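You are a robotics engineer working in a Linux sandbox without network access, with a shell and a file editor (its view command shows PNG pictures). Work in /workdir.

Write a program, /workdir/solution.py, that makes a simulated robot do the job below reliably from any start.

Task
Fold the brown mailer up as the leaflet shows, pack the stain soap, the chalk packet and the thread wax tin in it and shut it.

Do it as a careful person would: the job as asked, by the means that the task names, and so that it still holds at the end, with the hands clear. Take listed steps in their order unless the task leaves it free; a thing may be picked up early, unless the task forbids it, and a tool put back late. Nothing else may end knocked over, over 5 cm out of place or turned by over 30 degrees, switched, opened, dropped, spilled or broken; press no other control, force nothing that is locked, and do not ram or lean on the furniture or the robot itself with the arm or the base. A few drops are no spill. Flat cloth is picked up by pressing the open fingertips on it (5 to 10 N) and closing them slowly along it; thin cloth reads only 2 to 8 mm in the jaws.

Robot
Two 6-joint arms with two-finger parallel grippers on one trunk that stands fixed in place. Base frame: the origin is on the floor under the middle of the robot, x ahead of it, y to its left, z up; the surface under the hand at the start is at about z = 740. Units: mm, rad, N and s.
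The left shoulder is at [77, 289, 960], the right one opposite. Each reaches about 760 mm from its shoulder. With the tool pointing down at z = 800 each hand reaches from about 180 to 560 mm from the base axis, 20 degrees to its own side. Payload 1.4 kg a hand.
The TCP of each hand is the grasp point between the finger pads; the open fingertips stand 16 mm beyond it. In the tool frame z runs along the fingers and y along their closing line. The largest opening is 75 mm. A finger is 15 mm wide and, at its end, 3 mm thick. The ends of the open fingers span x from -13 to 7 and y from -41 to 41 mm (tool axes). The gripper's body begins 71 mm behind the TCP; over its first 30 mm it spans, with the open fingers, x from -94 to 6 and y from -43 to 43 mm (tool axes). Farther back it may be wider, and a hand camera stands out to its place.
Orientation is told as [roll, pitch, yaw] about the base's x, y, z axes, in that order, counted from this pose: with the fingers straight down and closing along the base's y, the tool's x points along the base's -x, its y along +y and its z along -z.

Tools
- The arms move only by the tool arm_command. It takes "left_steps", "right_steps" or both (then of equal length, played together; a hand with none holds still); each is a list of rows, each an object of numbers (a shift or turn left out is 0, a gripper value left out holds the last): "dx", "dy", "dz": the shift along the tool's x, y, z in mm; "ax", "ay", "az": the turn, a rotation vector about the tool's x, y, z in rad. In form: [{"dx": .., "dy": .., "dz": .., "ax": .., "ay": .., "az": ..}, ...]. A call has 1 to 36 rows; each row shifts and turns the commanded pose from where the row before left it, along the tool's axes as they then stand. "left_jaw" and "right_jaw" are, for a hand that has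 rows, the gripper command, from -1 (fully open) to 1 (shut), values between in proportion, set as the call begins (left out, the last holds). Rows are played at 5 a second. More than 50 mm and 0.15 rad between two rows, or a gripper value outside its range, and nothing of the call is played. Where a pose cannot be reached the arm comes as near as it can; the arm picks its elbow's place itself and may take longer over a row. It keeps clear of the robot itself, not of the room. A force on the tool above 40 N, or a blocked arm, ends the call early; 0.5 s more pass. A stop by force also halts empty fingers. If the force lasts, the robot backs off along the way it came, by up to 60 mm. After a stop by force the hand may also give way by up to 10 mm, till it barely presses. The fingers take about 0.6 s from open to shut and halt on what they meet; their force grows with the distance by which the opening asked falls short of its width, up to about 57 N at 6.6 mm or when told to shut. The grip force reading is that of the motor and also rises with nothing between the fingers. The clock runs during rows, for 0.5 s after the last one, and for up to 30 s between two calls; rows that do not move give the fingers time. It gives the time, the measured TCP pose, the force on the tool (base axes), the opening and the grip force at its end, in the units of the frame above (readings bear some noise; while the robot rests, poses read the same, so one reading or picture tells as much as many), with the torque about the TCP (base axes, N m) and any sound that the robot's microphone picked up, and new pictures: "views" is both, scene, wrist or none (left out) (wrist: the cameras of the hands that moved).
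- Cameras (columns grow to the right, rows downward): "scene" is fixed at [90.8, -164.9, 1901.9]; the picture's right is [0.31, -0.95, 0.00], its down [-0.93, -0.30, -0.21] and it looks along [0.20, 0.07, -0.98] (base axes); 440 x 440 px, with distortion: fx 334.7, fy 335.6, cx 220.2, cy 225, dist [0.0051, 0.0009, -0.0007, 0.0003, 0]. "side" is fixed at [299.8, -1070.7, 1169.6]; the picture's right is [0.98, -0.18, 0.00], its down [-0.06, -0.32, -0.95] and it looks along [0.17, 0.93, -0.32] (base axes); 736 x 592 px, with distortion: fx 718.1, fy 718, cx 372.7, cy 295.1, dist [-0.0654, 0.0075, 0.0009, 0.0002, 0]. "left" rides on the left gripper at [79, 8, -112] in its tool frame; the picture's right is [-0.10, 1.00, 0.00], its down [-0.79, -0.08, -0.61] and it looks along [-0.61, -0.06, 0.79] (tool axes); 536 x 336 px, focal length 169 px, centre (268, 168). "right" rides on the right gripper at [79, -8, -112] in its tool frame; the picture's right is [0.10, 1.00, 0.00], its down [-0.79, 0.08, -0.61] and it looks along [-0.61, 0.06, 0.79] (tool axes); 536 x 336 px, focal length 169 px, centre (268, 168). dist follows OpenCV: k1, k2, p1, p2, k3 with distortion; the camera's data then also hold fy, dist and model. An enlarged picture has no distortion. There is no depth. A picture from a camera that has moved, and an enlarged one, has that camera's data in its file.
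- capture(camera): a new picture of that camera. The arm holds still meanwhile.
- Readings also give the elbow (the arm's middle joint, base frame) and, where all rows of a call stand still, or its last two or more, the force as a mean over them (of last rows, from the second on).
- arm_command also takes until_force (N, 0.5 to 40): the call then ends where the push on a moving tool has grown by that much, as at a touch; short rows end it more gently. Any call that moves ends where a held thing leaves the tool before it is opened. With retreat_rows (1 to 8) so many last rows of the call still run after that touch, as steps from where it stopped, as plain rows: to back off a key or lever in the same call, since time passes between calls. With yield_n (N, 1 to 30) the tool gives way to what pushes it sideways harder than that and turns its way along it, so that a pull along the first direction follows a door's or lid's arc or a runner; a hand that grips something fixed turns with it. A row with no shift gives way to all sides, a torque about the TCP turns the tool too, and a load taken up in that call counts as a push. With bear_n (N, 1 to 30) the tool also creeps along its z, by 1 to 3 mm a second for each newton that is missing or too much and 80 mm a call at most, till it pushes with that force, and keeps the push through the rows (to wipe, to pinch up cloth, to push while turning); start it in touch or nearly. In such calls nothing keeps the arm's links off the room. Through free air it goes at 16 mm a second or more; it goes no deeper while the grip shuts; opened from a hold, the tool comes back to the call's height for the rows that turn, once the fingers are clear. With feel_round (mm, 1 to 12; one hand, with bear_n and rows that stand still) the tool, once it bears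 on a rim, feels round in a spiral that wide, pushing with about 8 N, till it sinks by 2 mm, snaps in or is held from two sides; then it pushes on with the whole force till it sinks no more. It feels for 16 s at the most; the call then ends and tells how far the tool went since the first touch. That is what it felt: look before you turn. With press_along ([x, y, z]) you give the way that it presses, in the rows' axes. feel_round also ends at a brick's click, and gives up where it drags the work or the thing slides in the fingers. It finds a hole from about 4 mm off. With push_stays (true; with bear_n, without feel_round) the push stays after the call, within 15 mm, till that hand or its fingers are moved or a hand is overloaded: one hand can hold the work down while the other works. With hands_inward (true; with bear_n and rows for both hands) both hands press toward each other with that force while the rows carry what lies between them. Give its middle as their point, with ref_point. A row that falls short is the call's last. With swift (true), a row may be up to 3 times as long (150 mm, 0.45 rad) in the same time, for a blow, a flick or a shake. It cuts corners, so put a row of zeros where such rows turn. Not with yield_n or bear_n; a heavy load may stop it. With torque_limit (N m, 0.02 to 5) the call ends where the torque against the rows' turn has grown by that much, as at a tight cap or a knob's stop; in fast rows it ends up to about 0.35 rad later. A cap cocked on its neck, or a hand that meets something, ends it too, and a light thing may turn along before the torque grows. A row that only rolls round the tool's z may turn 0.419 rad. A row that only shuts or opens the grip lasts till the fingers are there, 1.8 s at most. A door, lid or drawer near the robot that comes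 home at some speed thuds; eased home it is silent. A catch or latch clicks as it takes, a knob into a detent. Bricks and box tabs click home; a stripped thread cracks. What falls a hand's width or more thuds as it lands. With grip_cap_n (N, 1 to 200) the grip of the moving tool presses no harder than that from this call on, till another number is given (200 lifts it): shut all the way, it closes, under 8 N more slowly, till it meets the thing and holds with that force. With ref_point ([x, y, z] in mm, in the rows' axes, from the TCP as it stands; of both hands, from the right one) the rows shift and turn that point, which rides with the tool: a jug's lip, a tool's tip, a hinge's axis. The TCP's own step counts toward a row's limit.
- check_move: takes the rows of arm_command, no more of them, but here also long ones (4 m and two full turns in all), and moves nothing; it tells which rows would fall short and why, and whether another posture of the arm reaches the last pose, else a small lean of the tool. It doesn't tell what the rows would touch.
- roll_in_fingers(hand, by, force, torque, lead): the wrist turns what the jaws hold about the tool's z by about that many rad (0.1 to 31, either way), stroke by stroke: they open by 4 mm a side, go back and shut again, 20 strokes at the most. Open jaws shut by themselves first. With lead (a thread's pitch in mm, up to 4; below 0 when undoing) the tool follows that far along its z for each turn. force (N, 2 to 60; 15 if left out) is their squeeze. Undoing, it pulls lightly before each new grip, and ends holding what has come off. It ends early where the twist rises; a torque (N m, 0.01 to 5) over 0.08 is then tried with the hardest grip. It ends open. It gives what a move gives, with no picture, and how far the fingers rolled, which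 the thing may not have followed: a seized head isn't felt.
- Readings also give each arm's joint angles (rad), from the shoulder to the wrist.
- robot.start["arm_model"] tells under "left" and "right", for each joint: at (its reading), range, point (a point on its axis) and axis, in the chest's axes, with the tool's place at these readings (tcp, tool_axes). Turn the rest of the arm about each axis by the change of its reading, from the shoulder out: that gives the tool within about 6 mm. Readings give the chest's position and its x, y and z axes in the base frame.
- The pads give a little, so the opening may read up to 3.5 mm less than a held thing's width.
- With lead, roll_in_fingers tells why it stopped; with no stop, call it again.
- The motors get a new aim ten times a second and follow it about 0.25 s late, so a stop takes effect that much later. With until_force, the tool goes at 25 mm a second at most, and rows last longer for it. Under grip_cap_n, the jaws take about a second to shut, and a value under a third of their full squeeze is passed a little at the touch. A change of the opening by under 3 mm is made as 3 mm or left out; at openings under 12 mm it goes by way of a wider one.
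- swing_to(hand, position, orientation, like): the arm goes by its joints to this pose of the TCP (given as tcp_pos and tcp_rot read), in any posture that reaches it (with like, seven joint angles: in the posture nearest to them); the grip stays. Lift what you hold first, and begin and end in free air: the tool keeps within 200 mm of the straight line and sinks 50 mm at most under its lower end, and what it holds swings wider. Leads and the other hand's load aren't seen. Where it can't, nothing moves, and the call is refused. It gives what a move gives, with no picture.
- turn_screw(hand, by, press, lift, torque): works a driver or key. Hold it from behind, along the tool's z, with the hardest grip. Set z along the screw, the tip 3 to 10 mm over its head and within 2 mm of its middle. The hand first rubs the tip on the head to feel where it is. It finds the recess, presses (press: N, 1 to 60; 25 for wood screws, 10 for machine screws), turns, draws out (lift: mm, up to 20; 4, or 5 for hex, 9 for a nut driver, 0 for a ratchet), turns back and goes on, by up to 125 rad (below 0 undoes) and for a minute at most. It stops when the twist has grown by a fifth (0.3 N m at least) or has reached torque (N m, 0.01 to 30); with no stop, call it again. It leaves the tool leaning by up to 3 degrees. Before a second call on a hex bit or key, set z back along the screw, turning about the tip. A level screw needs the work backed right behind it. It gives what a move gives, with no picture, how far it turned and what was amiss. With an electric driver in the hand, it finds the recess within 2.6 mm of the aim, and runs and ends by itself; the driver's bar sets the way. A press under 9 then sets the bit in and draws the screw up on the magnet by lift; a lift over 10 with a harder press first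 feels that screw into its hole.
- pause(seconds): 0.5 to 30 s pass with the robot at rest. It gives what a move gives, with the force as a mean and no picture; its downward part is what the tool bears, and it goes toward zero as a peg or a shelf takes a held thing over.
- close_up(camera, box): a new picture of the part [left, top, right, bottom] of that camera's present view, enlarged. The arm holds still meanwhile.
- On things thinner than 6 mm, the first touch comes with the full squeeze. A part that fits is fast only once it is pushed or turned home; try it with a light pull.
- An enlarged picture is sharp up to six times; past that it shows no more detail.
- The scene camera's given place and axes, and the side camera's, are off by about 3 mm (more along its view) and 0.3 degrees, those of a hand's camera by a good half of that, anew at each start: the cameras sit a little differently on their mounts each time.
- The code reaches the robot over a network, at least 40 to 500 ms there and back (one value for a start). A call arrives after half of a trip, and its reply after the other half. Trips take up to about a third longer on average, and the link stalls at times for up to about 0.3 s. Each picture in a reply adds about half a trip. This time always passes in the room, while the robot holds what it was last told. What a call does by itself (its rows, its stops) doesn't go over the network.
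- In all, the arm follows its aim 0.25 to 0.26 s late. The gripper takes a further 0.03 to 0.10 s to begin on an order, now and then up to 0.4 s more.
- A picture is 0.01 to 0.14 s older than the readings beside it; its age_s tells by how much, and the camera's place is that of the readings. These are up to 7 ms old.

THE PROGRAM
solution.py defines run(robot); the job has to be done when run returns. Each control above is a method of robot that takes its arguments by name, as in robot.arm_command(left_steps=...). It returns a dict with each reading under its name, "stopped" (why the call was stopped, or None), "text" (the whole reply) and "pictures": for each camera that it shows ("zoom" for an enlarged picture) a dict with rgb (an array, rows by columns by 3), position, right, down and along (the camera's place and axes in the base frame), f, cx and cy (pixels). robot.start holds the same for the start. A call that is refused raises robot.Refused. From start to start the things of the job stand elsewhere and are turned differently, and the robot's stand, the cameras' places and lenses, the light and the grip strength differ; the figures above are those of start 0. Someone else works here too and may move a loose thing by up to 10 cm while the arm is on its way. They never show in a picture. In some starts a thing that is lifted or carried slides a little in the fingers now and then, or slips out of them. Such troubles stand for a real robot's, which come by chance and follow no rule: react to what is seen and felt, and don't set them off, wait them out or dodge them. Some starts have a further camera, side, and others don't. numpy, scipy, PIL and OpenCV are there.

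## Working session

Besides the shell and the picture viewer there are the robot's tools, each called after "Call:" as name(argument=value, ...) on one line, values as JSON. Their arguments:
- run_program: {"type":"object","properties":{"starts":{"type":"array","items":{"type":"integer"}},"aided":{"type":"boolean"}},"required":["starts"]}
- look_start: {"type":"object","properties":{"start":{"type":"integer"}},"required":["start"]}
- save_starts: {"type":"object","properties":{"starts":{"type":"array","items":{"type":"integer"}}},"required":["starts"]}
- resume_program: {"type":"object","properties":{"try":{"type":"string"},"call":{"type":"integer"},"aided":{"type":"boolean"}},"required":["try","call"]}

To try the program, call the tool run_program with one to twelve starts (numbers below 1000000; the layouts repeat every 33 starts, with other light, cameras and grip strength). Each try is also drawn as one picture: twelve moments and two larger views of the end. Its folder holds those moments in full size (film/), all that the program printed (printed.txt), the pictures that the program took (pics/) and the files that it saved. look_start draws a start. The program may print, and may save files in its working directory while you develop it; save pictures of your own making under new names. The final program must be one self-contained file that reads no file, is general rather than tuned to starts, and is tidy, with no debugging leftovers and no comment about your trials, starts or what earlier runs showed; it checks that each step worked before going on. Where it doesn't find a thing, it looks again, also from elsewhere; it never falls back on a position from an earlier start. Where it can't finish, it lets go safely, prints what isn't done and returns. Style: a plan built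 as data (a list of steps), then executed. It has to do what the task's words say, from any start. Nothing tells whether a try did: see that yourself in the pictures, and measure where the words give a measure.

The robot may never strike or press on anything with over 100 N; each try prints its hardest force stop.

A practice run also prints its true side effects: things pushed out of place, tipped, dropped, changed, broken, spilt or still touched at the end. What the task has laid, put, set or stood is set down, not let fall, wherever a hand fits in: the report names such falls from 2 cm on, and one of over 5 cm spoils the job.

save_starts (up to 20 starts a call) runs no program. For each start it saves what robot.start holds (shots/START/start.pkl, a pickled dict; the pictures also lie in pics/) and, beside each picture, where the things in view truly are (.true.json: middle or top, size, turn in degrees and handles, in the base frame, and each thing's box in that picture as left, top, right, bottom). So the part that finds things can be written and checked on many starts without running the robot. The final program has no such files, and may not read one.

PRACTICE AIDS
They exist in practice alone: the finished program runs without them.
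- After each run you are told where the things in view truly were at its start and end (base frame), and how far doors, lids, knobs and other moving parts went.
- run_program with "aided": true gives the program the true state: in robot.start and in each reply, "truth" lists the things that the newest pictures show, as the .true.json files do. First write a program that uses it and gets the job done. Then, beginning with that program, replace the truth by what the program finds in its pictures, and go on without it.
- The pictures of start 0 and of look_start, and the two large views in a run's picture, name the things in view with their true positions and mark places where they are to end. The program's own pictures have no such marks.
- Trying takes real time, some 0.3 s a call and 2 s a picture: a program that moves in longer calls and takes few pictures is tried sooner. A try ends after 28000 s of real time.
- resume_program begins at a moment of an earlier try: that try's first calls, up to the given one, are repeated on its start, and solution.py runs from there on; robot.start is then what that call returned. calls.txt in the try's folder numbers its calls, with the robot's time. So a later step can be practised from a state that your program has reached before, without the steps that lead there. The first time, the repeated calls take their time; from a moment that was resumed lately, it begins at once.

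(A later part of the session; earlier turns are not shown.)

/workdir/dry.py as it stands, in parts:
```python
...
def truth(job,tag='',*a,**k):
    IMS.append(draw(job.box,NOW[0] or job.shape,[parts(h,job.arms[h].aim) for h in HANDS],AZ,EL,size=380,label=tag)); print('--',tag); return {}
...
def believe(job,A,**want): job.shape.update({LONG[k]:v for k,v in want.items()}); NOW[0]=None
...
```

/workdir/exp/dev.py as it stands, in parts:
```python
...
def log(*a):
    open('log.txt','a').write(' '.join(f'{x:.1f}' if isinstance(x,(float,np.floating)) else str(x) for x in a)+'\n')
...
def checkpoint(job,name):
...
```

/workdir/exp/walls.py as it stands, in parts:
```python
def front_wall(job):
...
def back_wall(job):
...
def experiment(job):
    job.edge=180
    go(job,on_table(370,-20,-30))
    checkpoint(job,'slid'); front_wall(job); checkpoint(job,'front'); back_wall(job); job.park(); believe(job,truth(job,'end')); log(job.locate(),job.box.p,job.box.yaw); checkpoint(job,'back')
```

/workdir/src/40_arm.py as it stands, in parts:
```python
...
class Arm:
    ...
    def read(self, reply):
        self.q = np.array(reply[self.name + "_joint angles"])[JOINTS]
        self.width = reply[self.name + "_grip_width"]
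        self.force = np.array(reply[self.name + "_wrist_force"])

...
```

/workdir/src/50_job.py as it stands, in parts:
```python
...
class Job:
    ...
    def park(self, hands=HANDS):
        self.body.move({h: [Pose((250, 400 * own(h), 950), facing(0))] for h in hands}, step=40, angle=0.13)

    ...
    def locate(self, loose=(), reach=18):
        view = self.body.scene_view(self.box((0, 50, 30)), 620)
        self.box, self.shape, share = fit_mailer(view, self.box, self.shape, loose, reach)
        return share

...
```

```bash
cd /workdir && cat src/40_arm.py src/50_job.py
```

```text
# ---------------------------------------------------------------- the arms

TIP = Pose((0, 0, 16))
DOWN = np.diag([-1.0, 1.0, -1.0])
JOINTS = [0, 1, 3, 4, 5, 6]


class Arm:
    """One arm's kinematics, its calibration and what it was last told.

    Poses are those of the point between the fingertips.
    """

    PLAY = np.radians([0.23, 0.07, 0.03, 0.05, 0.09, 0.07])
    SAG = np.radians([0, 0.04, 0.05, 0.6, 1.05, 0])
    STIFFNESS = vec(80, 80, 80, 10, 10, 10)
    BIAS = np.radians([0, -0.4, -0.1, -0.2, 0, 0])
    # joint zeros, base shift, base tilt, camera shift, camera turn, extra sag
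    SPREAD = np.r_[0.02, 0.02, 0.02, 0.04, 0.04, 0.04, 12, 8, 5, 0.01, 0.025, [1.7] * 3, [0.004] * 3, 0.001, 0.005]

    def __init__(self, name, start):
        self.name = name
        model = start["arm_model"][name]
        self.zero = np.array(model["at"])[JOINTS]
        self.low, self.high = np.array(model["range"])[JOINTS].T
        chest = Pose(start["chest position"], np.array(start["chest axes"]).T)
        self.points = chest(np.array(model["point"])[JOINTS])
        self.axes = np.array([unit(chest.r @ a) for a in np.array(model["axis"])[JOINTS]])
        u, _, v = np.linalg.svd(np.array(model["tool_axes"]).T)
        self.home = chest * Pose(model["tcp"], u @ v) * TIP
        self.errors = np.zeros(len(self.SPREAD))
        self.sightings = []
        self.read(start)
        self.mount = self.nominal(self.q).inverse() * View(start["pictures"][name]).pose
        self.aim, self.sent = self.q.copy(), self.q.copy()
        self.way, self.trim = np.zeros(6), np.zeros(6)
        self.goal, self.push = self.pose(), np.zeros(3)

    def read(self, reply):
        self.q = np.array(reply[self.name + "_joint angles"])[JOINTS]
        self.width = reply[self.name + "_grip_width"]
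        self.force = np.array(reply[self.name + "_wrist_force"])

    def chain(self, q):
        """The tip's pose, and the joints' points and axes."""
        p, r, points, axes = np.zeros(3), np.eye(3), [], []
        for point, axis, angle in zip(self.points, self.axes, q - self.zero):
            o, a = p + r @ point, r @ axis
            step = rot(a * angle)
            p, r = o + step @ (p - o), step @ r
            points.append(o)
            axes.append(a)
        return Pose(p, r) * self.home, np.array(points), np.array(axes)

    def nominal(self, q):
        return self.chain(q)[0]

    def weight(self, q):
        """The torque of the arm's own weight on each joint."""
        tip, points, axes = self.chain(q)
        masses = np.array([(points[1] + points[2]) / 2, (points[2] + points[3]) / 2, points[4], tip((-40, 0, -126))])
        carried = np.array([[0, 0, 0, 0], [1.2, 1, 0.7, 0.8], [0, 1, 0.7, 0.8], [0, 0, 0.7, 0.8],
                            [0, 0, 0, 0.8], [0, 0, 0, 0.8]])
        levers = carried @ masses - carried.sum(1)[:, None] * points
        return -0.00981 * (levers[:, 1] * axes[:, 0] - levers[:, 0] * axes[:, 1])

    def true(self, q, play=0, errors=None, weight=None):
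        """Where the tip really is at these readings."""
        e = self.errors if errors is None else errors
        weight = self.weight(q) if weight is None else weight
        sag = (self.SAG + vec(0, e[17], 0, e[18], 0, 0)) * weight
        tip = self.nominal(q + e[:6] + sag - self.PLAY * play)
        tilt = rot(vec(e[9], e[10], 0))
        return Pose(self.points[0] + e[6:9] + tilt @ (tip.p - self.points[0]), tilt @ tip.r)

    def play(self):
        return np.clip((self.sent - self.q) / vec(0.004, 0.01, 0.01, 0.01, 0.01, 0.01), -1, 1)

    def strain(self):
        """The torque that each joint surely puts on the world, beyond its friction."""
        lag, drag = self.sent - self.q - self.BIAS, self.drag(self.q)
        return self.STIFFNESS * (lag - np.clip(lag, -drag, drag))

    def pose(self):
        return self.true(self.q, self.play(), weight=self.weight(self.q) - self.strain())

    def torques(self, q, push):
        return self.jacobian(q)[:3].T @ push / 1000

    def felt(self):
        """The force that the tip puts on the world; its part across the fingers is the surer one."""
        trust = 1 / (self.STIFFNESS * self.drag(self.q))
        lever = self.jacobian(self.q)[:3].T / 1000
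        torque = self.STIFFNESS * (self.sent - self.q - self.BIAS - self.drag(self.q) * self.way)
        return np.linalg.lstsq(lever * trust[:, None], torque * trust, rcond=None)[0]

    def lens(self, errors=None):
        e = self.errors if errors is None else errors
        return self.mount.nudged(e[11:17])

    def jacobian(self, q):
        tip, points, axes = self.chain(q)
        return np.vstack([np.cross(axes, tip.p - points).T, axes.T])

    def solve(self, pose, q, push=np.zeros(3), margin=0.07):
        """The readings near q at which the tip is at this pose, or None."""
        for _ in range(25):
            miss = self.true(q, weight=self.weight(q) - self.torques(q, push)).twist_to(pose)
            if np.abs(miss[:3]).max() < 0.05 and np.abs(miss[3:]).max() < 3e-4:
                return q if (q > self.low + margin).all() and (q < self.high - margin).all() and q[2] > 0.35 else None
            step = np.linalg.lstsq(self.jacobian(q), miss, rcond=None)[0]
            q = q + step * min(1, 0.4 / np.abs(step).max())
        return None

    def drag(self, q):
        """By how much each joint trails its command for friction."""
        return np.radians([0.25, np.clip(0.175 * self.weight(q)[1] - 0.3, 0.5, 2), 0.9, 0.8, 0.85, 0.85])

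    def command(self):
        """The joint command that brings the arm to rest at its aim."""
        spring = self.torques(self.aim, self.push) / self.STIFFNESS
        return self.aim + self.drag(self.aim) * self.way + self.trim + self.BIAS + spring

    def learn(self, lens, information):
        """Refit the calibration with one more measured pose of the hand's camera."""
        spread = 0.3 * np.linalg.inv(information) + np.diag(np.repeat((0.5, 0.0015), 3) ** 2)
        self.sightings.append((self.q, self.play(), self.weight(self.q), lens,
                               np.linalg.cholesky(np.linalg.inv(spread)).T))

        def misses(scaled):
            e = scaled * self.SPREAD
            return np.concatenate([scaled] + [w @ (self.true(q, play, e, weight) * self.lens(e)).twist_to(seen)
                                              for q, play, weight, seen, w in self.sightings])

        fit = least_squares(misses, self.errors / self.SPREAD, loss="soft_l1", f_scale=2, max_nfev=12)
        self.errors = fit.x * self.SPREAD
        self.goal = self.true(self.aim)


def between(start, waypoints, step, angle):
    """Poses from start through the waypoints, at most step mm and angle rad apart."""
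    poses = []
    for goal in waypoints:
        twist = start.twist_to(goal)
        n = max(1, int(np.ceil(max(np.linalg.norm(twist[:3]) / step, np.linalg.norm(twist[3:]) / angle) - 1e-6)))
        poses += [start.nudged(twist * (i + 1) / n) for i in range(n)]
        start = goal
    return poses


class Body:
    """Moves the two arms and takes pictures."""

    def __init__(self, robot):
        self.robot, self.reply = robot, robot.start
        self.arms = {h: Arm(h, robot.start) for h in HANDS}
        self.scene = View(robot.start["pictures"]["scene"])
        self.overhead = self.scene.pose

    def take(self, reply):
        self.reply = reply
        for arm in self.arms.values():
            arm.read(reply)

    def play(self, commands, jaws=None, rest=0, **options):
        """Send joint commands, one list for each hand that moves, as rows."""
        n = max(len(c) for c in commands.values()) + rest
        tracks = {h: [self.arms[h].nominal(q) * TIP.inverse() for q in [self.arms[h].sent] + c + c[-1:] * (n - len(c))]
                  for h, c in commands.items()}
        rows = {h: [] for h in commands}
        for i in range(n):
            parts = max(len(between(t[i], [t[i + 1]], 48, 0.145)) for t in tracks.values())
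            for h, t in tracks.items():
                poses = [t[i].nudged(t[i].twist_to(t[i + 1]) * k / parts) for k in range(parts + 1)]
                for a, b in zip(poses, poses[1:]):
                    step = a.inverse() * b
                    rows[h].append(dict(zip(("dx", "dy", "dz", "ax", "ay", "az"),
                                            np.r_[step.p, rotvec(step.r)].tolist())))
        for h, opening in (jaws or {}).items():
            options[h + "_jaw"] = float(np.clip(1 - opening / 37.5, -1, 1))
        for i in range(0, max(map(len, rows.values())), 36):
            self.take(self.robot.arm_command(**{h + "_steps": r[i:i + 36] for h, r in rows.items()}, **options))
            if self.reply["stopped"] or any("as far as" in key for key in self.reply):
                for h in commands:
                    arm = self.arms[h]
                    arm.sent, arm.aim, arm.way = arm.q.copy(), arm.q.copy(), np.zeros(6)
                    arm.goal, arm.push = arm.pose(), np.zeros(3)
                raise Failed(f"the arm was stopped: {self.reply['stopped'] or [k + str(v) for k, v in self.reply.items() if 'as far as' in k]}")
        for h, c in commands.items():
            self.arms[h].sent = c[-1]

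    def move(self, ways, step=25, angle=0.1, **options):
        """Take each hand through its waypoints: poses, or poses with the force that the tip is to put on the world."""
        plans = {}
        for h, waypoints in ways.items():
            arm, plans[h] = self.arms[h], []
            q, pose, push = arm.aim, arm.goal, arm.push
            for waypoint in waypoints:
                goal, force = waypoint if isinstance(waypoint, tuple) else (waypoint, np.zeros(3))
                twist = pose.twist_to(goal)
                n = int(np.ceil(max(np.linalg.norm(twist[:3]) / step, np.linalg.norm(twist[3:]) / angle,
                                    np.linalg.norm(force - push) / 3, 1e-3)))
                for t in np.arange(1, n + 1) / n:
                    q = arm.solve(pose.nudged(twist * t), q, push + (force - push) * t)
                    if q is None:
                        raise Failed(f"the {h} hand cannot reach {goal.p.round()}")
                    plans[h].append((q, pose.nudged(twist * t), push + (force - push) * t))
                pose, push = goal, force
        commands = {h: [] for h in ways}
        for h, plan in plans.items():
            arm = self.arms[h]
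            for q, arm.goal, arm.push in plan:
                arm.way = np.clip(arm.way + (q - arm.aim) / 0.004, -1, 1)
                arm.trim = arm.trim * np.exp(-np.abs(q - arm.aim).max() / 0.3)
                arm.aim = q
                commands[h].append(arm.command())
        self.play(commands, **options)

    def settle(self, hands, within=1.2, tries=4):
        """Correct the commands of free hands till their tips are at their goals."""
        for _ in range(tries):
            commands = {}
            for h in hands:
                arm = self.arms[h]
                miss = arm.pose().twist_to(arm.goal)
                if np.linalg.norm(miss[:3]) > within:
                    lag = np.linalg.solve(arm.jacobian(arm.q), miss)
                    drag = arm.drag(arm.aim)
                    tension = np.clip((arm.sent - arm.q - (arm.command() - arm.aim - drag * arm.way - arm.trim)) / drag, -1, 1)
                    active = np.abs(lag) > 0.0012
                    back = active & (lag * arm.way < 0)
                    arm.way = np.where(active, np.sign(lag) * np.where(back, 0.8, np.maximum(np.abs(arm.way), 0.8)), arm.way)
                    arm.trim = np.where(back, 0, arm.trim + active * lag)
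                    commands[h] = [arm.command()]
            if not commands:
                return
            self.play(commands)

    def grip(self, hand, opening, rest=3, **options):
        self.play({hand: [self.arms[hand].sent]}, {hand: opening}, rest, **options)

    def wrist_view(self, hand):
        arm = self.arms[hand]
        self.seen = self.robot.capture(camera=hand)
        return View(self.seen["pictures"][hand], arm.pose() * arm.lens())

    def scene_view(self, middle=None, size=0):
        """The whole overhead picture, or an enlarged square of that size in mm round a point."""
        if middle is None:
            self.seen = self.robot.capture(camera="scene")
            return View(self.seen["pictures"]["scene"], self.overhead)
        side = min(self.scene.rgb.shape[:2])
        half = int(np.clip(size / 2 * self.scene.focal[0] / self.scene.pose.inverse()(middle)[2], side / 12, side / 2))
        u, v = np.clip(self.scene.project(middle), half, np.array(self.scene.rgb.shape[1::-1]) - half).astype(int).tolist()
        self.seen = self.robot.close_up(camera="scene", box=[u - half, v - half, u + half, v + half])
        return View(self.seen["pictures"]["zoom"], self.overhead)


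# ---------------------------------------------------------------- the job

def facing(yaw, lean=0, towards=0):
    """A tool orientation: fingers down and turned by yaw, then leant so that the tips lead towards an azimuth."""
    return turn(turn(Z, towards) @ -Y, lean) @ turn(Z, yaw) @ DOWN


def pointing(lean_x, lean_y, camera):
    """A tool orientation whose tips lead by these angles along x and y, with the hand's camera towards a direction."""
    z = unit((np.tan(np.radians(lean_x)), np.tan(np.radians(lean_y)), -1))
    y = unit(np.cross(z, camera))
    return np.c_[np.cross(y, z), y, z]


def own(hand):
    return 1 if hand == "left" else -1


def other(hand):
    return HANDS[hand == "left"]


def natural(hand, point, least=20):
    """The pose in which a hand reaches a point most easily."""
    out = point[:2] - (60, 300 * own(hand))
    azimuth = np.degrees(np.arctan2(out[1], out[0]))
    return Pose(point, facing(azimuth, max(least, (np.linalg.norm(out) - 440) / 4.5), azimuth))


MIDDLE = vec(0, 55, 0)


def press_spots():
    """Places on the flat blank where a fingertip can press."""
    polygons = [np.array(p[3], np.float32) for p in PANELS.values()]
    return np.array([(x, y, CARD) for x in range(-225, 226, 15) for y in range(-112, 300, 15)
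                     if max(cv2.pointPolygonTest(g, (x, y), True) for g in polygons) > 14])


def slide_path(start, goal, turning):
    """Poses of the blank while it turns about its middle and that middle goes straight."""
    a, b = start(MIDDLE), goal(MIDDLE)
    n = int(max(abs(turning) / 4, np.linalg.norm(b - a) / 10)) + 1
    return [on_table(*(a + (b - a) * t)[:2], start.yaw + turning * t) * Pose(-MIDDLE) for t in np.arange(n + 1) / n]


class Job:
    def __init__(self, robot):
        self.body = Body(robot)
        self.arms = self.body.arms
        self.box, self.shape, self.edge = None, {}, 0

    # ---- looking

    def park(self, hands=HANDS):
        self.body.move({h: [Pose((250, 400 * own(h), 950), facing(0))] for h in hands}, step=40, angle=0.13)

    def find_blank(self):
        rough, share = search_blank(self.body.scene_view())
        view = self.body.scene_view(rough((0, 90, 0)), 640)
        given = view.pose
        fit_to_blank(view, rough, 12)
        seen = given * view.pose.inverse() * rough
        middle = seen((0, 60, 0))
        middle = given.p + (middle - given.p) * (TABLE - given.p[2]) / (middle[2] - given.p[2])
        self.box = on_table(*(middle - turn(Z, seen.yaw) @ vec(0, 60, 0))[:2], seen.yaw)
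        view.pose = given
        agree, _ = fit_to_blank(view, self.box, 5, (4, 0.005))
        self.body.overhead = view.pose

    def calibrate(self):
        views = [(330, 200, 900, 0, 10, -30), (360, 120, 830, -70, 10, -60), (300, 90, 850, -120, 25, -90),
                 (400, 60, 820, 20, 35, 0), (380, 0, 830, -40, 35, -100), (280, 60, 820, 40, 5, 0),
                 (380, 180, 810, -20, 25, -120)]
        for h in HANDS:
            s, arm = own(h), self.arms[h]
            for x, y, z, yaw, lean, towards in views:
                self.body.move({h: [Pose((x, s * y, z), facing(s * yaw, lean, s * towards))]}, step=40, angle=0.13, rest=2)
                view = self.body.wrist_view(h)
                agree, information = fit_to_blank(view, self.box, 25 if len(arm.sightings) < 3 else 12)
                if agree > 50:
                    arm.learn(view.pose, information)
            self.park([h])

    def locate(self, loose=(), reach=18):
        view = self.body.scene_view(self.box((0, 50, 30)), 620)
        self.box, self.shape, share = fit_mailer(view, self.box, self.shape, loose, reach)
        return share

    # ---- sliding the flat blank

    def slide(self, goal, turning):
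        """Press on the flat blank with both hands and take it as far towards the goal as they reach."""
        path, spots = slide_path(self.box, goal, turning), press_spots()
        tracks = np.array([pose(spots) for pose in path])
        room = {}
        for h in HANDS:
            out = np.linalg.norm(tracks[..., :2] - (60, 300 * own(h)), axis=-1)
            room[h] = np.minimum.reduce([580 - out, out - 250, tracks[..., 0] - max(self.edge + 25, 285)])
        apart = np.linalg.norm(spots[:, None] - spots, axis=-1) - 220
        across = tracks[:, :, None, 1] - tracks[:, None, :, 1] - 180
        margin = np.minimum(np.minimum(room["left"][:, :, None], room["right"][:, None]), np.minimum(apart, across))
        margin = np.minimum.accumulate(margin)
        last = int((margin.max((1, 2)) >= 0).sum()) - 1
        if last < 1:
            raise Failed("the blank is out of reach")
        chosen = np.unravel_index(margin[last].argmax(), apart.shape)
        ways = {h: tracks[:last + 1, i] for h, i in zip(HANDS, chosen)}
        self.body.move({h: [natural(h, w[0] + 70 * Z)] for h, w in ways.items()}, jaws=dict.fromkeys(HANDS, 0),
                       step=40, angle=0.13)
        self.body.move({h: [natural(h, w[0] + 10 * Z), (natural(h, w[0]), -10 * Z)] for h, w in ways.items()}, step=12)
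        self.body.move({h: [(natural(h, p), -10 * Z + 5 * unit(d)) for p, d in zip(w, np.gradient(w, axis=0))]
                        for h, w in ways.items()}, step=12)
        self.body.move({h: [(natural(h, w[-1]), -8 * Z), natural(h, w[-1] + 5 * Z), natural(h, w[-1] + 70 * Z)]
                        for h, w in ways.items()})
        self.box = path[last]

    # ---- folding

    def tip(self, point, r, finger=(0, 0, 0), force=(0, 0, 0)):
        """The waypoint that puts a fingertip at a point with a force, all in the mailer's frame."""
        return self.box * Pose(point, r) * Pose(-np.asarray(finger)), self.box.r @ force

    def against(self, panel, spot, angles, r, finger, across=0, along=0):
        """The waypoint that pushes a spot of a panel's outer face, across the panel and along it towards its crease."""
        pose = panel_poses(Pose(), {**self.shape, **angles})[panel]
        point = pose(spot)
        point[2] = max(point[2], 0)
        return self.tip(point, r, finger, pose.r @ (across * Z + along * np.cross(PANELS[panel][2], -Z)))

    def hold(self, hand, point, r, force=22):
        point = vec(*point, CARD)
        self.body.move({hand: [self.tip(point - 90 * r[:, 2], r)]}, jaws={hand: 0}, step=40, angle=0.13)
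        self.body.move({hand: [self.tip(point + 20 * Z, r), self.tip(point + 4 * Z, r),
                               self.tip(point, r, force=-force * Z)]}, step=15)

    def withdraw(self, hand, by=90):
        pose = self.arms[hand].goal
        self.body.move({hand: [pose, pose.shifted(12 * Z), pose.shifted(12 * Z - by * pose.r[:, 2])]})

    def catch(self, hand, edge, inward, r, finger, push=5):
        """Set a fingertip on the table outside a panel's edge and slide it up against the edge."""
        arm, edge = self.arms[hand], vec(*edge, 0)
        for gap in (5, 8, 11):
            start = edge - gap * inward
            self.body.move({hand: [self.tip(start + 25 * Z, r, finger), self.tip(start + 8 * Z, r, finger)]}, step=15)
            self.body.move({hand: [self.tip(start, r, finger), self.tip(start, r, finger, -4 * Z)]}, step=3)
            landed = self.box.inverse()(arm.pose()(finger))
            goal = landed + inward * ((edge - landed) @ inward)
            self.body.move({hand: [self.tip(landed, r, finger, 1.5 * inward - 4 * Z),
                                   self.tip(goal, r, finger, 0.6 * push * inward - 4 * Z),
                                   self.tip(goal, r, finger, push * inward - 4 * Z)]}, step=2, rest=1)
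            caught = self.box.inverse()(arm.pose()(finger))
            log("  land", landed, "catch", caught, "felt", self.box.r.T @ arm.felt())
            if (edge - landed) @ inward > -1 and (caught - edge) @ inward < 6 and caught[2] - landed[2] < 2:
                return
            self.body.move({hand: [self.tip(caught + 10 * Z, r, finger)]})
        raise Failed("a fingertip did not catch the card's edge")
```

```bash
cd /workdir && cat exp/walls.py exp/dev.py exp/e9.py build.py last.sh dry.py
```

```text
def front_wall(job):
    b=job.body;h="right";X0=45
    job.hold('left',(0,35),pointing(25,-20,-X+Y),25)
    finger=vec(0,-15,0); r=pointing(-5,6,-X)
    b.move({h:[job.tip((X0,-145,80),r,finger)]},jaws={h:30},step=40,angle=.13)
    job.catch(h,(X0,-130.5),Y,r,finger)
    E=lambda a,ac,al,out=0:job.against('front',(X0,-132-out,0),{'front':a},r,finger,ac,al)
    b.move({h:[job.tip((X0,-131,0),r,finger,(0,9,-4))]})
    b.move({h:[E(4,2,9),E(14,3,9),E(30,4,7)]},step=2)
    b.move({h:[E(30,0,0),E(5,0,0,10)]},step=8); believe(job,truth(job,'set',side=False),front=6)
    r=pointing(-10,25,-X)
    def U(a,F=4.5,pre=3):
        s=8+max(0,min(a,90)-60)/5; k=np.radians(min(a-65,0))
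        return job.against('front',(X0,-130.5+s*np.cos(k),s*np.sin(k)),{'front':a},r,finger,F,pre)
    b.move({h:[job.tip((X0,-138,0),r,finger,-2*Z),U(6,0,1),U(8,1.5,5),U(20,4,5),U(35,4.5,3)]},step=3)
    b.move({h:[U(a,4.5,2) for a in range(45,86,10)]},step=8); truth(job,'at85',side=False)
    b.move({h:[U(a,0,0) for a in range(85,30,-10)]},step=10); believe(job,{},front=42)
    job.withdraw('left',30); job.hold('left',(-15,110),pointing(25,-20,-X+Y),18)
    b.move({h:[U(a,4,2.5) for a in range(50,151,10)]},step=8); truth(job,'at150',side=False)
    b.robot.pause(seconds=15)
    b.move({h:[U(a,0,0) for a in range(140,59,-10)]},step=10); believe(job,{},front=83)
    job.withdraw(h); job.withdraw('left'); believe(job,truth(job,'front'))
def back_wall(job):
    b=job.body;h="left";X0=-10
    job.hold('right',(215,0),pointing(0,32,-Y),18)
    finger=vec(5,20,0)
    R=lambda a:pointing(np.interp(a,[0,90],[28,25]),np.interp(a,[0,40,90,140],[-10,-15,-35,-45]),-X)
    b.move({h:[job.tip((X0,335,80),R(0),finger)]},jaws={h:40},step=40,angle=.13)
    job.catch(h,(X0,313),-Y,R(0),finger,4)
    def U(a,F,pre):
        s=np.interp(a,[0,45,65,100],[0,0,14,25]); k=np.radians(min(a-np.interp(a,[0,40,90,140],[80,75,55,45]),0))
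        return job.against('tuck',(X0,313-s*np.cos(k),s*np.sin(k)),{'back':a},R(a),finger,F,pre)
    b.move({h:[U(1,.5,4.5),U(5,1,4.5),U(10,1.2,4),U(15,1.3,3.5),U(25,1.3,2.5)]},step=5); truth(job,'b25')
    b.move({h:[U(a,1.3,np.interp(a,[25,60],[2.5,.5])) for a in range(30,91,5)]},step=12); truth(job,'b90')
    b.move({h:[U(a,1.3,.5) for a in range(95,141,5)]},step=12); truth(job,'b140')
    b.robot.pause(seconds=15)
    b.move({h:[U(a,0,0) for a in range(135,69,-5)]},step=20); believe(job,{},back=83)
    job.withdraw(h,50); job.withdraw('right'); believe(job,truth(job,'back'))
def dry(job):
    front_wall(job); back_wall(job); job.park()
def go(job,goal):
    for i in range(4):
        if np.linalg.norm(job.box.p-goal.p)<20 and abs(wrap(goal.yaw-job.box.yaw))<5: break
        job.slide(goal,wrap(goal.yaw-job.box.yaw)); want=job.box; job.park(); log(job.locate(reach=40),job.box.p,job.box.yaw,'wanted',want.p,want.yaw); truth(job,'slid')
def experiment(job):
    job.edge=180
    go(job,on_table(370,-20,-30))
    checkpoint(job,'slid'); front_wall(job); checkpoint(job,'front'); back_wall(job); job.park(); believe(job,truth(job,'end')); log(job.locate(),job.box.p,job.box.yaw); checkpoint(job,'back')

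# ---- development harness
import pickle, copy, base64, zlib, traceback
np.set_printoptions(precision=1, suppress=True, linewidth=220)
_LOG=[]; _SNAP=[]
def log(*a):
    open('log.txt','a').write(' '.join(f'{x:.1f}' if isinstance(x,(float,np.floating)) else str(x) for x in a)+'\n')
class Counted:
    def __init__(s,robot,n=0): s._r=robot; s.n=n; s.start=robot.start; s.Refused=robot.Refused
    def __getattr__(s,name):
        k=name;f=getattr(s._r,k)
        def g(**kw):
            r=f(**kw); s.n+=1
            extra=[f'{k}: {v}' for k,v in r.items() if not any(w in k for w in ('tcp','force','torque','grip_','joint','elbow','chest','time','text','stopped','truth','pictures','taken'))]
            if extra and name!='check_move': log('   note',s.n,extra)
            return r
        return g
SHORT=lambda n:n.replace('brown mailer ','').replace('left ','L').replace('right ','R').replace(' wall','').replace('wall ','').replace('lid wing','wing').replace('front ear','fe').replace('back ear','be').replace(' flap','')
ORDER='front back Lfe Rfe Lbe Rbe Louter Ltop Linner Router Rtop Rinner lid Lwing Rwing tuck'.split()
def truth(job,tag='',cams=('scene',),side=True):
    """log the true angles and keep pictures"""
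    b=job.body; T={}
    for cam in cams:
        if cam=='scene': b.scene_view(job.box((0,30,40)),520); r=b.seen
        else: r=b.robot.capture(camera=cam)
        for t in r.get('truth',[]): T[t['name']]=t
        _SNAP.append((tag,list(r['pictures'].values())[0]['rgb']))
    if side and 'side' in job.sidecam:
        v=View(job.sidecam['side']);m=job.box((0,20,70));u=v.project(m);k=230*v.focal[0]/v.pose.inverse()(m)[2]
        H,W=v.rgb.shape[:2];k=min(k,H/1.6-1);u=np.clip(u,[k,k*.8],[W-k,H-k*.8])
        r=b.robot.close_up(camera='side',box=[int(u[0]-k),int(u[1]-k*.8),int(u[0]+k),int(u[1]+k*.8)])
        for t in r.get('truth',[]): T[t['name']]=t
        _SNAP.append((tag,r['pictures']['zoom']['rgb']))
    for i,(t,im) in enumerate(_SNAP):
        if im is not None: cv2.imwrite(f's{i:03d}_{t.replace(" ","_")}.jpg',im[:,:,::-1]); _SNAP[i]=(t,None)
    A={SHORT(n):t['now'] for n,t in T.items() if 'now' in t}
    m=T.get('brown mailer')
    log(f'[{b.robot.n}] {tag}:',' '.join(f'{k}={A[k]:.0f}' for k in ORDER if k in A and abs(A[k])>.5),'| ?',','.join(k for k in ORDER if k not in A),'|',m and (m['centre'],m['yaw'],m['tilt']))
    return A
def zoom(job,tag,point,size=80,cam='side'):
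    b=job.body; v=View(job.sidecam['side']) if cam=='side' else b.scene
    u=v.project(point);k=max(size/2*v.focal[0]/v.pose.inverse()(point)[2],20)
    r=b.robot.close_up(camera=cam,box=[int(u[0]-k),int(u[1]-k*.8),int(u[0]+k),int(u[1]+k*.8)])
    cv2.imwrite(f's{len(_SNAP):03d}_{tag}.jpg',r['pictures']['zoom']['rgb'][:,:,::-1]); _SNAP.append((tag,None))
    A={SHORT(t['name']):t['now'] for t in r.get('truth',[]) if 'now' in t}
    log(f'[{b.robot.n}] {tag}:',' '.join(f'{k}={A[k]:.0f}' for k in ORDER if k in A and abs(A[k])>.5))
    return A
def where(job,*hands,tag=''):
    for h in hands:
        a=job.arms[h];p=a.pose()
        log('   ',tag,h[0],'tip',job.box.inverse()(p.p),'miss',job.box.r.T@(p.p-a.goal.p),'read',-job.box.r.T@a.force,'felt',job.box.r.T@a.felt(),'w',a.width)
def checkpoint(job,name):
    r=job.body.robot; job.body.robot=None; seen,rep=job.body.seen,job.body.reply; job.body.seen=job.body.reply=None
    def enc(o):
        if isinstance(o,(Job,Body,Arm,Pose,View)) or type(o).__module__==Job.__module__ and hasattr(o,'__dict__'): return ('@obj',type(o).__name__,enc(o.__dict__))
        if isinstance(o,dict): return {k:enc(v) for k,v in o.items()}
        if isinstance(o,(list,tuple)): return type(o)(enc(v) for v in o)
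        if isinstance(o,np.ndarray) and o.ndim==3 and o.size>1e5: return ('@zeros',o.shape,str(o.dtype))
        return o
    pickle.dump((r.n,enc(job)),open(f'ck_{name}.pkl','wb')); job.body.robot=r; job.body.seen,job.body.reply=seen,rep
    log(f'checkpoint {name} at call {r.n}')
def restore(robot):
    def dec(o):
        if isinstance(o,tuple) and len(o)==3 and isinstance(o[0],str) and o[0]=='@obj':
            c=globals()[o[1]];x=c.__new__(c);x.__dict__.update(dec(o[2]));return x
        if isinstance(o,tuple) and len(o)==3 and isinstance(o[0],str) and o[0]=='@zeros': return np.zeros(o[1],o[2])
        if isinstance(o,dict): return {k:dec(v) for k,v in o.items()}
        if isinstance(o,(list,tuple)): return type(o)(dec(v) for v in o)
        return o
    n,e=pickle.loads(zlib.decompress(base64.b64decode(STATE)));job=dec(e);job.body.robot=Counted(robot,n);job.body.seen=None;job.body.reply=robot.start;job.arms=job.body.arms
    for a in job.arms.values(): a.__dict__.setdefault('push',np.zeros(3))
    job.__dict__.setdefault('shape',{}); job.__dict__.setdefault('edge',0)
    return job
LONG={SHORT('brown mailer '+n):n for n in []}
for _n in PANELS: LONG[_n.replace('left ','L').replace('right ','R').replace('front ear','fe').replace('back ear','be')]=_n
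DRY=False
def expect(w,**k): return w
def believe(job,A,**want):
    job.shape.update({LONG[k]:v for k,v in want.items()})
    job.shape.update({LONG[k]:v for k,v in A.items() if k in LONG})
def run(robot):
    if STATE: job=restore(robot)
    else:
        job=Job(Counted(robot)); job.sidecam={k:v for k,v in robot.start['pictures'].items() if k=='side'}
    try: experiment(job)
    except Exception: log(traceback.format_exc())
def catch(job,h,edge,inward,r,tool,gap=5,down=4,push=5):
    b=job.body;a=job.arms[h]; inv=Pose(-np.array(tool,float))
    now=lambda:a.pose()(tool)
    for attempt in range(2):
        start=Pose(edge-inward*(gap+2*attempt),r)*inv
        b.move({h:[start.shifted(Z*25),start.shifted(Z*8)]},step=10)
        b.move({h:[start,(start,-Z*down)]},step=3)
        p0=now(); g=(edge-p0)@inward
        goal=Pose(p0+inward*g,r)*inv
        b.move({h:[(Pose(p0,r)*inv,-Z*down+inward*1.5),(goal,-Z*down+inward*push*.6),(goal,-Z*down+inward*push)]},step=2,rest=1)
        p1=now(); log('  land',job.box.inverse()(p0),'catch',job.box.inverse()(p1),'felt',job.box.r.T@a.felt())
        if g>-1 and (p1-edge)@inward<6 and p1[2]-p0[2]<2: return p1
        b.move({h:[Pose(p1+Z*10,r)*inv]})
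def experiment(job):
    b=job.body
    if not STATE:
        job.park(); job.find_blank(); log(job.box.p,job.box.yaw); job.calibrate(); checkpoint(job,'cal')
    def P(x,y,z,yaw,lean=0,tow=0,F=(0,0,0)): return Pose(job.box((x,y,z)),facing(yaw,lean,tow)),job.box.r@vec(*F)
    b.grip('left',0)
    b.move({'left':[P(-40,22,90,0,25,-70),P(-40,22,25,0,25,-70)]})
    b.move({'left':[P(-40,22,8,0,25,-70),P(-40,22,4,0,25,-70,F=(0,-3,-25))]},step=5); where(job,'left')
    h='right';a_=job.arms[h]
    b.grip(h,30);tool=vec(0,-15,0);inv=Pose(-tool);X0=-40;yaw=job.box.yaw
    b.move({h:[P(X0,-200,120,0),P(X0,-140,60,0)]})
    def arc(a,rad,off,push=0,up=.5):
        t=np.radians(a);d=vec(0,-np.cos(t),np.sin(t));n=vec(0,-np.sin(t),-np.cos(t))
        return Pose(job.box(vec(X0,-61.5,z0+1.5)+rad*d+off*n),r)*inv,job.box.r@(-push*d-n*up)
    def tell(tag,size=200):
        q=job.box.inverse()(a_.pose()(tool));f=job.box.r.T@a_.felt();log('   tip',q,f,'M %.2f'%((f[1]*(q[2]-1.5)-f[2]*(q[1]+61.5))/1000))
        return zoom(job,tag,job.box((X0,-130+size*.3,size*.18)),size)
    r=facing(yaw,6,yaw+90);R=70.5;z0=0
    def lift():
        p=catch(job,h,job.box((X0,-130.5,0)),job.box.r@Y,r,tool,push=5,down=4,gap=4)
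        b.move({h:[(Pose(job.box((X0,-131,0)),r)*inv,job.box.r@vec(0,9,-4))]})
        b.move({h:[arc(4,R,1.5,9,2),arc(14,R,1.5,9,3),arc(30,R,1.5,7,4)]},step=2)
        b.move({h:[arc(30,R,1.5,0,0),arc(5,R+10,1.5,0)]},step=8);tell('set')
    lift()
    r=facing(yaw,25,yaw+90)
    def under(a,F=4.5,pre=3,s=8):
        t=np.radians(a);d=vec(0,-np.cos(t),np.sin(t));n=vec(0,-np.sin(t),-np.cos(t))
        e=vec(X0,-61.5,1.5)+69*d+1.5*n
        f=job.box.r.T@r[:,2]
        p=e+f*s if a<=65 else e-d*s
        p[2]=max(p[2],0)
        return Pose(job.box(p),r)*inv,job.box.r@(-pre*d-n*F)
    b.move({h:[(Pose(job.box((X0,-138,0)),r)*inv,-Z*2),under(6,0,1),under(8,1.5,5),under(20,4,5),under(35,4.5,3)]},step=3);tell('under')
    def go(a0,a1,F=4.5,pre=2):
        path=[under(t,F,pre,8+max(0,min(t,90)-60)/5) for t in np.linspace(a0,a1,int(abs(a1-a0)/10)+2)]
        return path
    b.move({h:go(40,85)},step=8); tell('at85')
    b.move({h:[p[0] for p in go(85,30)]},step=10); tell('rel')
    b.move({'left':[P(-40,22,4,0,25,-70),P(-40,22,30,0,25,-70),P(-40,120,30,0,30,-80),P(-40,120,4,0,30,-80),P(-40,120,4,0,30,-80,F=(0,0,-20))]})
    rest=42
    for a,hold in ((110,0),(130,0),(150,0),(170,0),(170,0),(170,20),(180,0)):
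        b.move({h:[under(rest-8,0,0)]+go(rest+5,a,4,2.5)},step=8); tell(f'at{a}')
        if hold: b.robot.pause(seconds=hold)
        b.move({h:[p[0] for p in go(a,a*.5-15)]},step=10); A=tell(f'rel{a}'); rest=A.get('front',a/2)
    for i in range(2):
        b.robot.pause(seconds=25);tell('later')
#!/usr/bin/env python3
"""build.py EXPERIMENT [CHECKPOINT.pkl]: assemble a development solution.py"""
import sys,glob,base64,zlib,pickle
src=''.join(open(f).read() for f in sorted(glob.glob('src/[1-8]*.py')))
state=None
if len(sys.argv)>2:
    raw=open(sys.argv[2],'rb').read(); state=base64.b64encode(zlib.compress(raw)).decode()
    print('try',sys.argv[2].split('/')[-2],'call',pickle.loads(raw)[0])
out=src+open('exp/dev.py').read()+f'\nSTATE={state!r}\n'+open(f'exp/{sys.argv[1]}.py').read()
compile(out,'solution.py','exec'); open('solution.py','w').write(out)
#!/bin/bash
# last.sh [cols] [height] [glob]: newest run's log and a montage of its snapshots
cd /workdir; R=${R:-$(ls -dt runs/*/ | head -1)}; echo $R; cut -c1-260 $R/log.txt | tail -${N:-70}
F=$(ls $R/${3:-s*}.jpg 2>/dev/null); [ -n "$F" ] && python3 mont.py v/a.png ${1:-4} ${2:-330} $F
true
#!/usr/bin/env python3
"""dry.py EXP [x y yaw] : run exp's dry(job) with ideal arms; report self-avoid gaps and clearances; draw v/d.png"""
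import os,sys,traceback
os.chdir('/workdir'); exec(open('tools/off.py').read()); exec(open('exp/dev.py').read()); STATE=None
def log(*a): pass
exec(open('tools/geo.py').read())
class Fake:
    start=start(14); n=0
    def pause(s,**k): return s.start
job=Job(Fake()); job.box=on_table(*map(float,sys.argv[2:5])) if len(sys.argv)>4 else None
DRY=True; EXPECT={}; KEEP=[]; OPEN={h:75 for h in HANDS}; IMS=[]; LIM=float(os.environ.get('LIM',8)); AZ=float(os.environ.get('AZ',-20)); EL=float(os.environ.get('EL',30)); TAG=['']; QUIET=[False]
_against=Job.against
def against(self,panel,spot,angles,*a,**k):
    w=_against(self,panel,spot,angles,*a,**k); EXPECT[id(w[0])]={**self.shape,**angles}; KEEP.append(w); return w
Job.against=against
def expect(w,**angles):
    EXPECT[id(w[0])]={**job.shape,**{LONG[k]:v for k,v in angles.items()}}; KEEP.append(w); return w
NOW=[None]
def move(self,ways,step=25,angle=.1,jaws=None,**o):
    OPEN.update(jaws or {}); tracks={}; bad=0
    for h,W in ways.items():
        a=self.arms[h]; T=tracks[h]=[]; pose,push,q=a.goal,a.push,a.aim; A0=NOW[0] or dict(job.shape)
        for w in W:
            g,f=w if isinstance(w,tuple) else (w,np.zeros(3)); A1=EXPECT.get(id(g)); P=between(pose,[g],max(step,15),angle)
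            for i,p in enumerate(P):
                t=(i+1)/len(P); F=push+(f-push)*t; q2=a.solve(p,q,F)
                if q2 is None:
                    q2=a.solve(p,q,F,margin=-1); bad=bad+1; bad<2 and print('   !! UNREACHABLE',h,TAG[0],job.box.inverse()(p.p),None if q2 is None else np.degrees(q2))
                q=q if q2 is None else q2
                T.append((q,q+a.torques(q,F)/a.STIFFNESS,None if A1 is None else {k:A0.get(k,0)*(1-t)+A1.get(k,0)*t for k in PANELS}))
            pose,push=g,f; A0=A1 or A0
        a.goal,a.push=pose,push
    worst=np.full(3,999.); C={}; J=99
    for i in range(max(map(len,tracks.values()))):
        S={h:tracks[h][min(i,len(tracks[h])-1)] if h in tracks else (self.arms[h].aim,self.arms[h].sent,None) for h in HANDS}
        worst=np.minimum(worst,self_gaps(self.arms,{h:S[h][1] for h in HANDS},OPEN)); A={}
        for h in tracks:
            if S[h][2]: A.update({k:v for k,v in S[h][2].items() if abs(v-job.shape.get(k,0))>1e-6}); NOW[0]=S[h][2]
        A={**job.shape,**A} if any(S[h][2] for h in tracks) else (NOW[0] or job.shape)
        if any(S[h][2] for h in tracks): NOW[0]=A
        for h in HANDS:
            a=self.arms[h]
            if h in tracks: J=min(J,np.degrees(np.minimum(S[h][1]-a.low,a.high-S[h][1]).min()))
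            for k,g in clearances(parts(h,S[h][0]),job.box,A,LIM).items():
                if (h in tracks or NOW[0]) and not (k[0] in ('f+','f-') and h not in tracks and np.linalg.norm(a.push)>9 and k[1] in ('table','floor','left outer','right outer')): C[(h[0],)+k]=min(g,C.get((h[0],)+k,99))
    for h in tracks: a=self.arms[h]; a.q=a.aim=tracks[h][-1][0]; a.sent=tracks[h][-1][1]
    if not QUIET[0]: print(f'{TAG[0]:9s}',''.join(h[0] for h in ways),'arms %.0f body %.0f J %.0f |'%(worst[0],worst[1:].min(),J),' '.join(f"{h}:{p}/{SHORT(n)}={g:.0f}" for (h,p,n),g in C.items() if not (p in ("f+","f-") and n=="table" and g>-3)))
    TAG[0]=''
def parts(h,q):
    a=job.arms[h]; fix=a.true(q,weight=a.weight(q)-a.torques(q,a.push))*a.nominal(q).inverse(); return {k:fix(v) for k,v in hand_points(a,q,OPEN[h]).items()}
Body.move=move
Body.grip=lambda s,h,o,**k:OPEN.update({h:o})
Body.settle=lambda *a,**k:None
Arm.pose=lambda s:s.goal if hasattr(s,'goal') else s.true(s.q)
def truth(job,tag='',*a,**k):
    IMS.append(draw(job.box,NOW[0] or job.shape,[parts(h,job.arms[h].aim) for h in HANDS],AZ,EL,size=380,label=tag)); print('--',tag); return {}
zoom=lambda job,tag,*a,**k:truth(job,tag)
def believe(job,A,**want): job.shape.update({LONG[k]:v for k,v in want.items()}); NOW[0]=None
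where=lambda *a,**k:None
checkpoint=lambda *a:None
Job.locate=lambda *a,**k:1
exec(open(f'exp/{sys.argv[1]}.py').read())
QUIET[0]=True; _b=job.box; job.box=on_table(2000,0,0); job.park(); job.box=_b; QUIET[0]=False
try: dry(job)
except Exception: traceback.print_exc()
if IMS:
    while len(IMS)%4: IMS.append(IMS[0]*0)
    cv2.imwrite('v/d.png',np.vstack([np.hstack(IMS[i:i+4]) for i in range(0,len(IMS),4)]))
```

```bash
cd /workdir && sed -i 's/along \* np.cross(PANELS\[panel\]\[2\], -Z)/along * np.cross(PANELS[panel][2], Z)/' src/50_job.py && python3 - <<'E'
s=open('exp/walls.py').read()
s=s[:s.index('def experiment')]+'''def experiment(job):
    front_wall(job); checkpoint(job,'front'); back_wall(job); job.park(); believe(job,truth(job,'end')); log(job.locate(),job.box.p,job.box.yaw); checkpoint(job,'back')
'''
open('exp/walls.py','w').write(s)
E
./build.py walls runs/029_start14/ck_slid.pkl; cat src/30_vision.py
```

```text
try 029_start14 call 49


# ---------------------------------------------------------------- pictures

class View:
    """A picture with its camera."""

    def __init__(self, picture, pose=None):
        self.rgb = picture["rgb"]
        self.focal = vec(picture["f"], picture.get("fy", picture["f"]))
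        self.centre = vec(picture["cx"], picture["cy"]) - 0.5
        self.dist = picture.get("dist")
        u, _, v = np.linalg.svd(np.array([picture[k] for k in ("right", "down", "along")], float).T)
        self.pose = pose or Pose(picture["position"], u @ v)
        self.smooth = cv2.GaussianBlur(self.rgb.astype(np.float32), (0, 0), 0.7)

    def project(self, points, pose=None):
        d = (pose or self.pose).inverse()(points)
        xy = d[..., :2] / np.maximum(d[..., 2:], 1)
        if self.dist is not None:
            k1, k2, p1, p2, k3 = self.dist
            x, y = xy[..., 0], xy[..., 1]
            r2 = np.minimum(x * x + y * y, 2)
            k = 1 + k1 * r2 + k2 * r2 ** 2 + k3 * r2 ** 3
            xy = np.stack([x * k + 2 * p1 * x * y + p2 * (r2 + 2 * x * x),
                           y * k + p1 * (r2 + 2 * y * y) + 2 * p2 * x * y], -1)
        return xy * self.focal + self.centre

    def inside(self, uv, margin=4):
        h, w = self.rgb.shape[:2]
        return ((uv > margin) & (uv < vec(w, h) - 1 - margin)).all(-1)

    def sample(self, uv, image=None):
        uv = uv.astype(np.float32)
        return cv2.remap(self.smooth if image is None else image, uv[..., 0], uv[..., 1], cv2.INTER_LINEAR)


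def chroma(rgb):
    """Log ratios of red and of blue to green."""
    logs = np.log(rgb + 4.0)
    return logs[..., 0] - logs[..., 1], logs[..., 2] - logs[..., 1]


def is_card(rgb):
    red, blue = chroma(rgb)
    return (red > -0.03) & (red < 0.36) & (blue < -0.12) & (blue > -0.6) & (rgb[..., 1] > 28)


def is_cloth(rgb):
    red, blue = chroma(rgb)
    return (red < -0.25) & (blue < -0.1) & (red < blue)


class TableMap:
    """A picture laid out on a level plane; rows run along x and columns along y."""

    def __init__(self, view, height, cell, low=(60, -760), high=(1000, 760)):
        self.cell, self.low = cell, vec(*low)
        xs, ys = np.meshgrid(*(np.arange(a, b, cell) for a, b in zip(low, high)), indexing="ij")
        self.points = np.stack([xs, ys, np.full_like(xs, height)], -1).astype(float)
        uv = view.project(self.points)
        self.rgb, self.seen = view.sample(uv), view.inside(uv, 1)

    def cells(self, points):
        """(column, row) of points."""
        return ((np.asarray(points)[..., :2] - self.low) / self.cell)[..., ::-1]


def search_blank(view):
    """The rough pose of the flat blank, and the share of it that is seen as card."""
    plan = TableMap(view, TABLE + CARD, 5.0)
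    card = is_card(plan.rgb) & plan.seen
    evidence = np.pad(card - 1.0 * (is_cloth(plan.rgb) & plan.seen), 75).astype(np.float32)
    best = (-np.inf, None, 0)
    for yaw in range(0, 360, 4):
        shape = np.zeros((151, 151), np.uint8)
        for panel in PANELS.values():
            corners = np.array(panel[3]) @ turn(Z, yaw)[:2, :2].T / plan.cell + 75
            cv2.fillPoly(shape, [np.round(corners[:, ::-1] * 16).astype(np.int32)], 1, shift=4)
        template = 2.0 * shape - cv2.dilate(shape, np.ones((9, 9), np.uint8))
        _, score, _, (col, row) = cv2.minMaxLoc(cv2.matchTemplate(evidence, template.astype(np.float32), cv2.TM_CCORR))
        if score > best[0]:
            share = (evidence[row:row + 151, col:col + 151][shape > 0] > 0).mean()
            best = (score, on_table(*plan.points[row, col, :2], yaw), share)
    return best[1:]


def image_normals(view, points, normals, tangents):
    uv = view.project(points)
    t = view.project(points + tangents) - uv
    n = np.stack([-t[:, 1], t[:, 0]], 1) / (np.linalg.norm(t, axis=1)[:, None] + 1e-9)
    return uv, n * np.sign(((view.project(points + normals) - uv) * n).sum(1))[:, None]


def peak_offsets(strength, steps):
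    """Place and height of each row's peak."""
    i = np.clip(strength.argmax(1), 1, strength.shape[1] - 2)
    a, b, c = (strength[np.arange(len(i)), i + k] for k in (-1, 0, 1))
    return steps[i] + (steps[1] - steps[0]) * np.clip(0.5 * (a - c) / np.minimum(a - 2 * b + c, -1e-3), -1, 1), b


def fit_to_blank(view, blank, reach, spread=(15, 0.1)):
    """Move the view's camera till the flat blank's rim lies on its picture.

    Returns the number of rim points that agree and the information matrix of the camera's pose.
    """
    points, normals = blank(BLANK_RIM[0]), BLANK_RIM[1] @ blank.r.T
    start, scale = view.pose, np.repeat(spread, 3)
    for span in [r for r in (25, 18, 12, 8, 5, 3, 2, 2) if r <= reach]:
        uv, n = image_normals(view, points, normals, np.cross(normals, Z))
        steps = np.arange(-span - 3, span + 3.01, 0.5)
        profile = view.sample(uv[:, None] + steps[None, :, None] * n[:, None])
        border = is_card(profile[:, :-12]) & is_cloth(profile[:, 12:])
        offset, height = peak_offsets((profile[:, 5:-7, 0] - profile[:, 7:-5, 0]) * border, steps[6:-6])
        ok = (height > 5) & view.inside(uv) & (view.pose.inverse()(points)[:, 2] > 20)
        found = (uv + offset[:, None] * n)[ok]

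        def misses(twist):
            pose = view.pose.nudged(twist)
            return np.r_[((view.project(points[ok], pose) - found) * n[ok]).sum(1), start.twist_to(pose) / scale]

        fit = least_squares(misses, np.zeros(6), loss="cauchy", f_scale=max(0.4, span / 5),
                            x_scale=np.repeat((300, 1), 3))
        view.pose = view.pose.nudged(fit.x)
    return int((np.abs(fit.fun[:-6]) < 0.6).sum()), fit.jac.T @ fit.jac


RIMS = {name: rim_samples(panel[3], 5) for name, panel in PANELS.items()}


def corners(name, pose, height):
    return pose([(x, y, height) for x, y in PANELS[name][3]])


def silhouette(view, poses):
    mask = np.zeros(view.rgb.shape[:2], np.uint8)
    for name, pose in poses.items():
        for height in (0, CARD / 2, CARD):
            uv = np.clip(view.project(corners(name, pose, height)), -4000, 4000)
            cv2.fillPoly(mask, [np.round(uv * 16).astype(np.int32)], 1, shift=4)
    return mask


def outline_points(view, poses):
    """The points of the panels' rims that bound the mailer's picture: panel -> (points, picture normals)."""
    mask, found = silhouette(view, poses), {}
    for name, (points, normals) in RIMS.items():
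        pose = poses[name]
        uv, n = image_normals(view, pose(points), normals @ pose.r.T, np.cross(normals, Z) @ pose.r.T)
        upper = view.project(pose(points + CARD * Z))
        top = ((upper - uv) * n).sum(1) > 0
        uv = np.where(top[:, None], upper, uv)
        free = view.inside(uv) & ~view.sample(uv[:, None] + vec(2.5, 5)[:, None] * n[:, None], mask).any(1)
        if free.any():
            found[name] = ((points + top[:, None] * CARD * Z)[free], n[free])
    return found


def border_offsets(view, uv, n, span):
    """How far along the normals card meets cloth, and where it does so at all."""
    steps = np.arange(-span - 3, span + 3.01, 0.5)
    profile = view.sample(uv[:, None] + steps[None, :, None] * n[:, None])
    border = is_card(profile[:, :-12]) & is_cloth(profile[:, 12:])
    offset, height = peak_offsets((profile[:, 5:-7, 0] - profile[:, 7:-5, 0]) * border, steps[6:-6])
    return offset, (height > 5) & view.inside(uv)


def fit_mailer(view, box, angles, loose=(), reach=18):
    """Move the mailer, and turn its loose creases, till its outline lies on the picture."""
    def state(x):
        return on_table(*x[:3]), {**angles, **dict(zip(loose, x[3:]))}

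    x = first = np.r_[box.p[:2], box.yaw, [angles.get(name, 0) for name in loose]]
    for span in [r for r in (40, 28, 18, 12, 8, 5, 3, 2) if r <= reach]:
        rim = outline_points(view, panel_poses(*state(x)))
        n = np.concatenate([normals for _, normals in rim.values()])

        def places(x):
            poses = panel_poses(*state(x))
            return view.project(np.concatenate([poses[name](points) for name, (points, _) in rim.items()]))

        uv = places(x)
        offset, ok = border_offsets(view, uv, n, span)
        found = uv + offset[:, None] * n
        fit = least_squares(lambda x: np.r_[((places(x) - found) * n).sum(1)[ok], (x - first) / 20], x,
                            loss="cauchy", f_scale=max(0.5, span / 5), max_nfev=8)
        x = fit.x
    return (*state(x), (np.abs(fit.fun[:ok.sum()]) < 1).sum() / len(ok))
```

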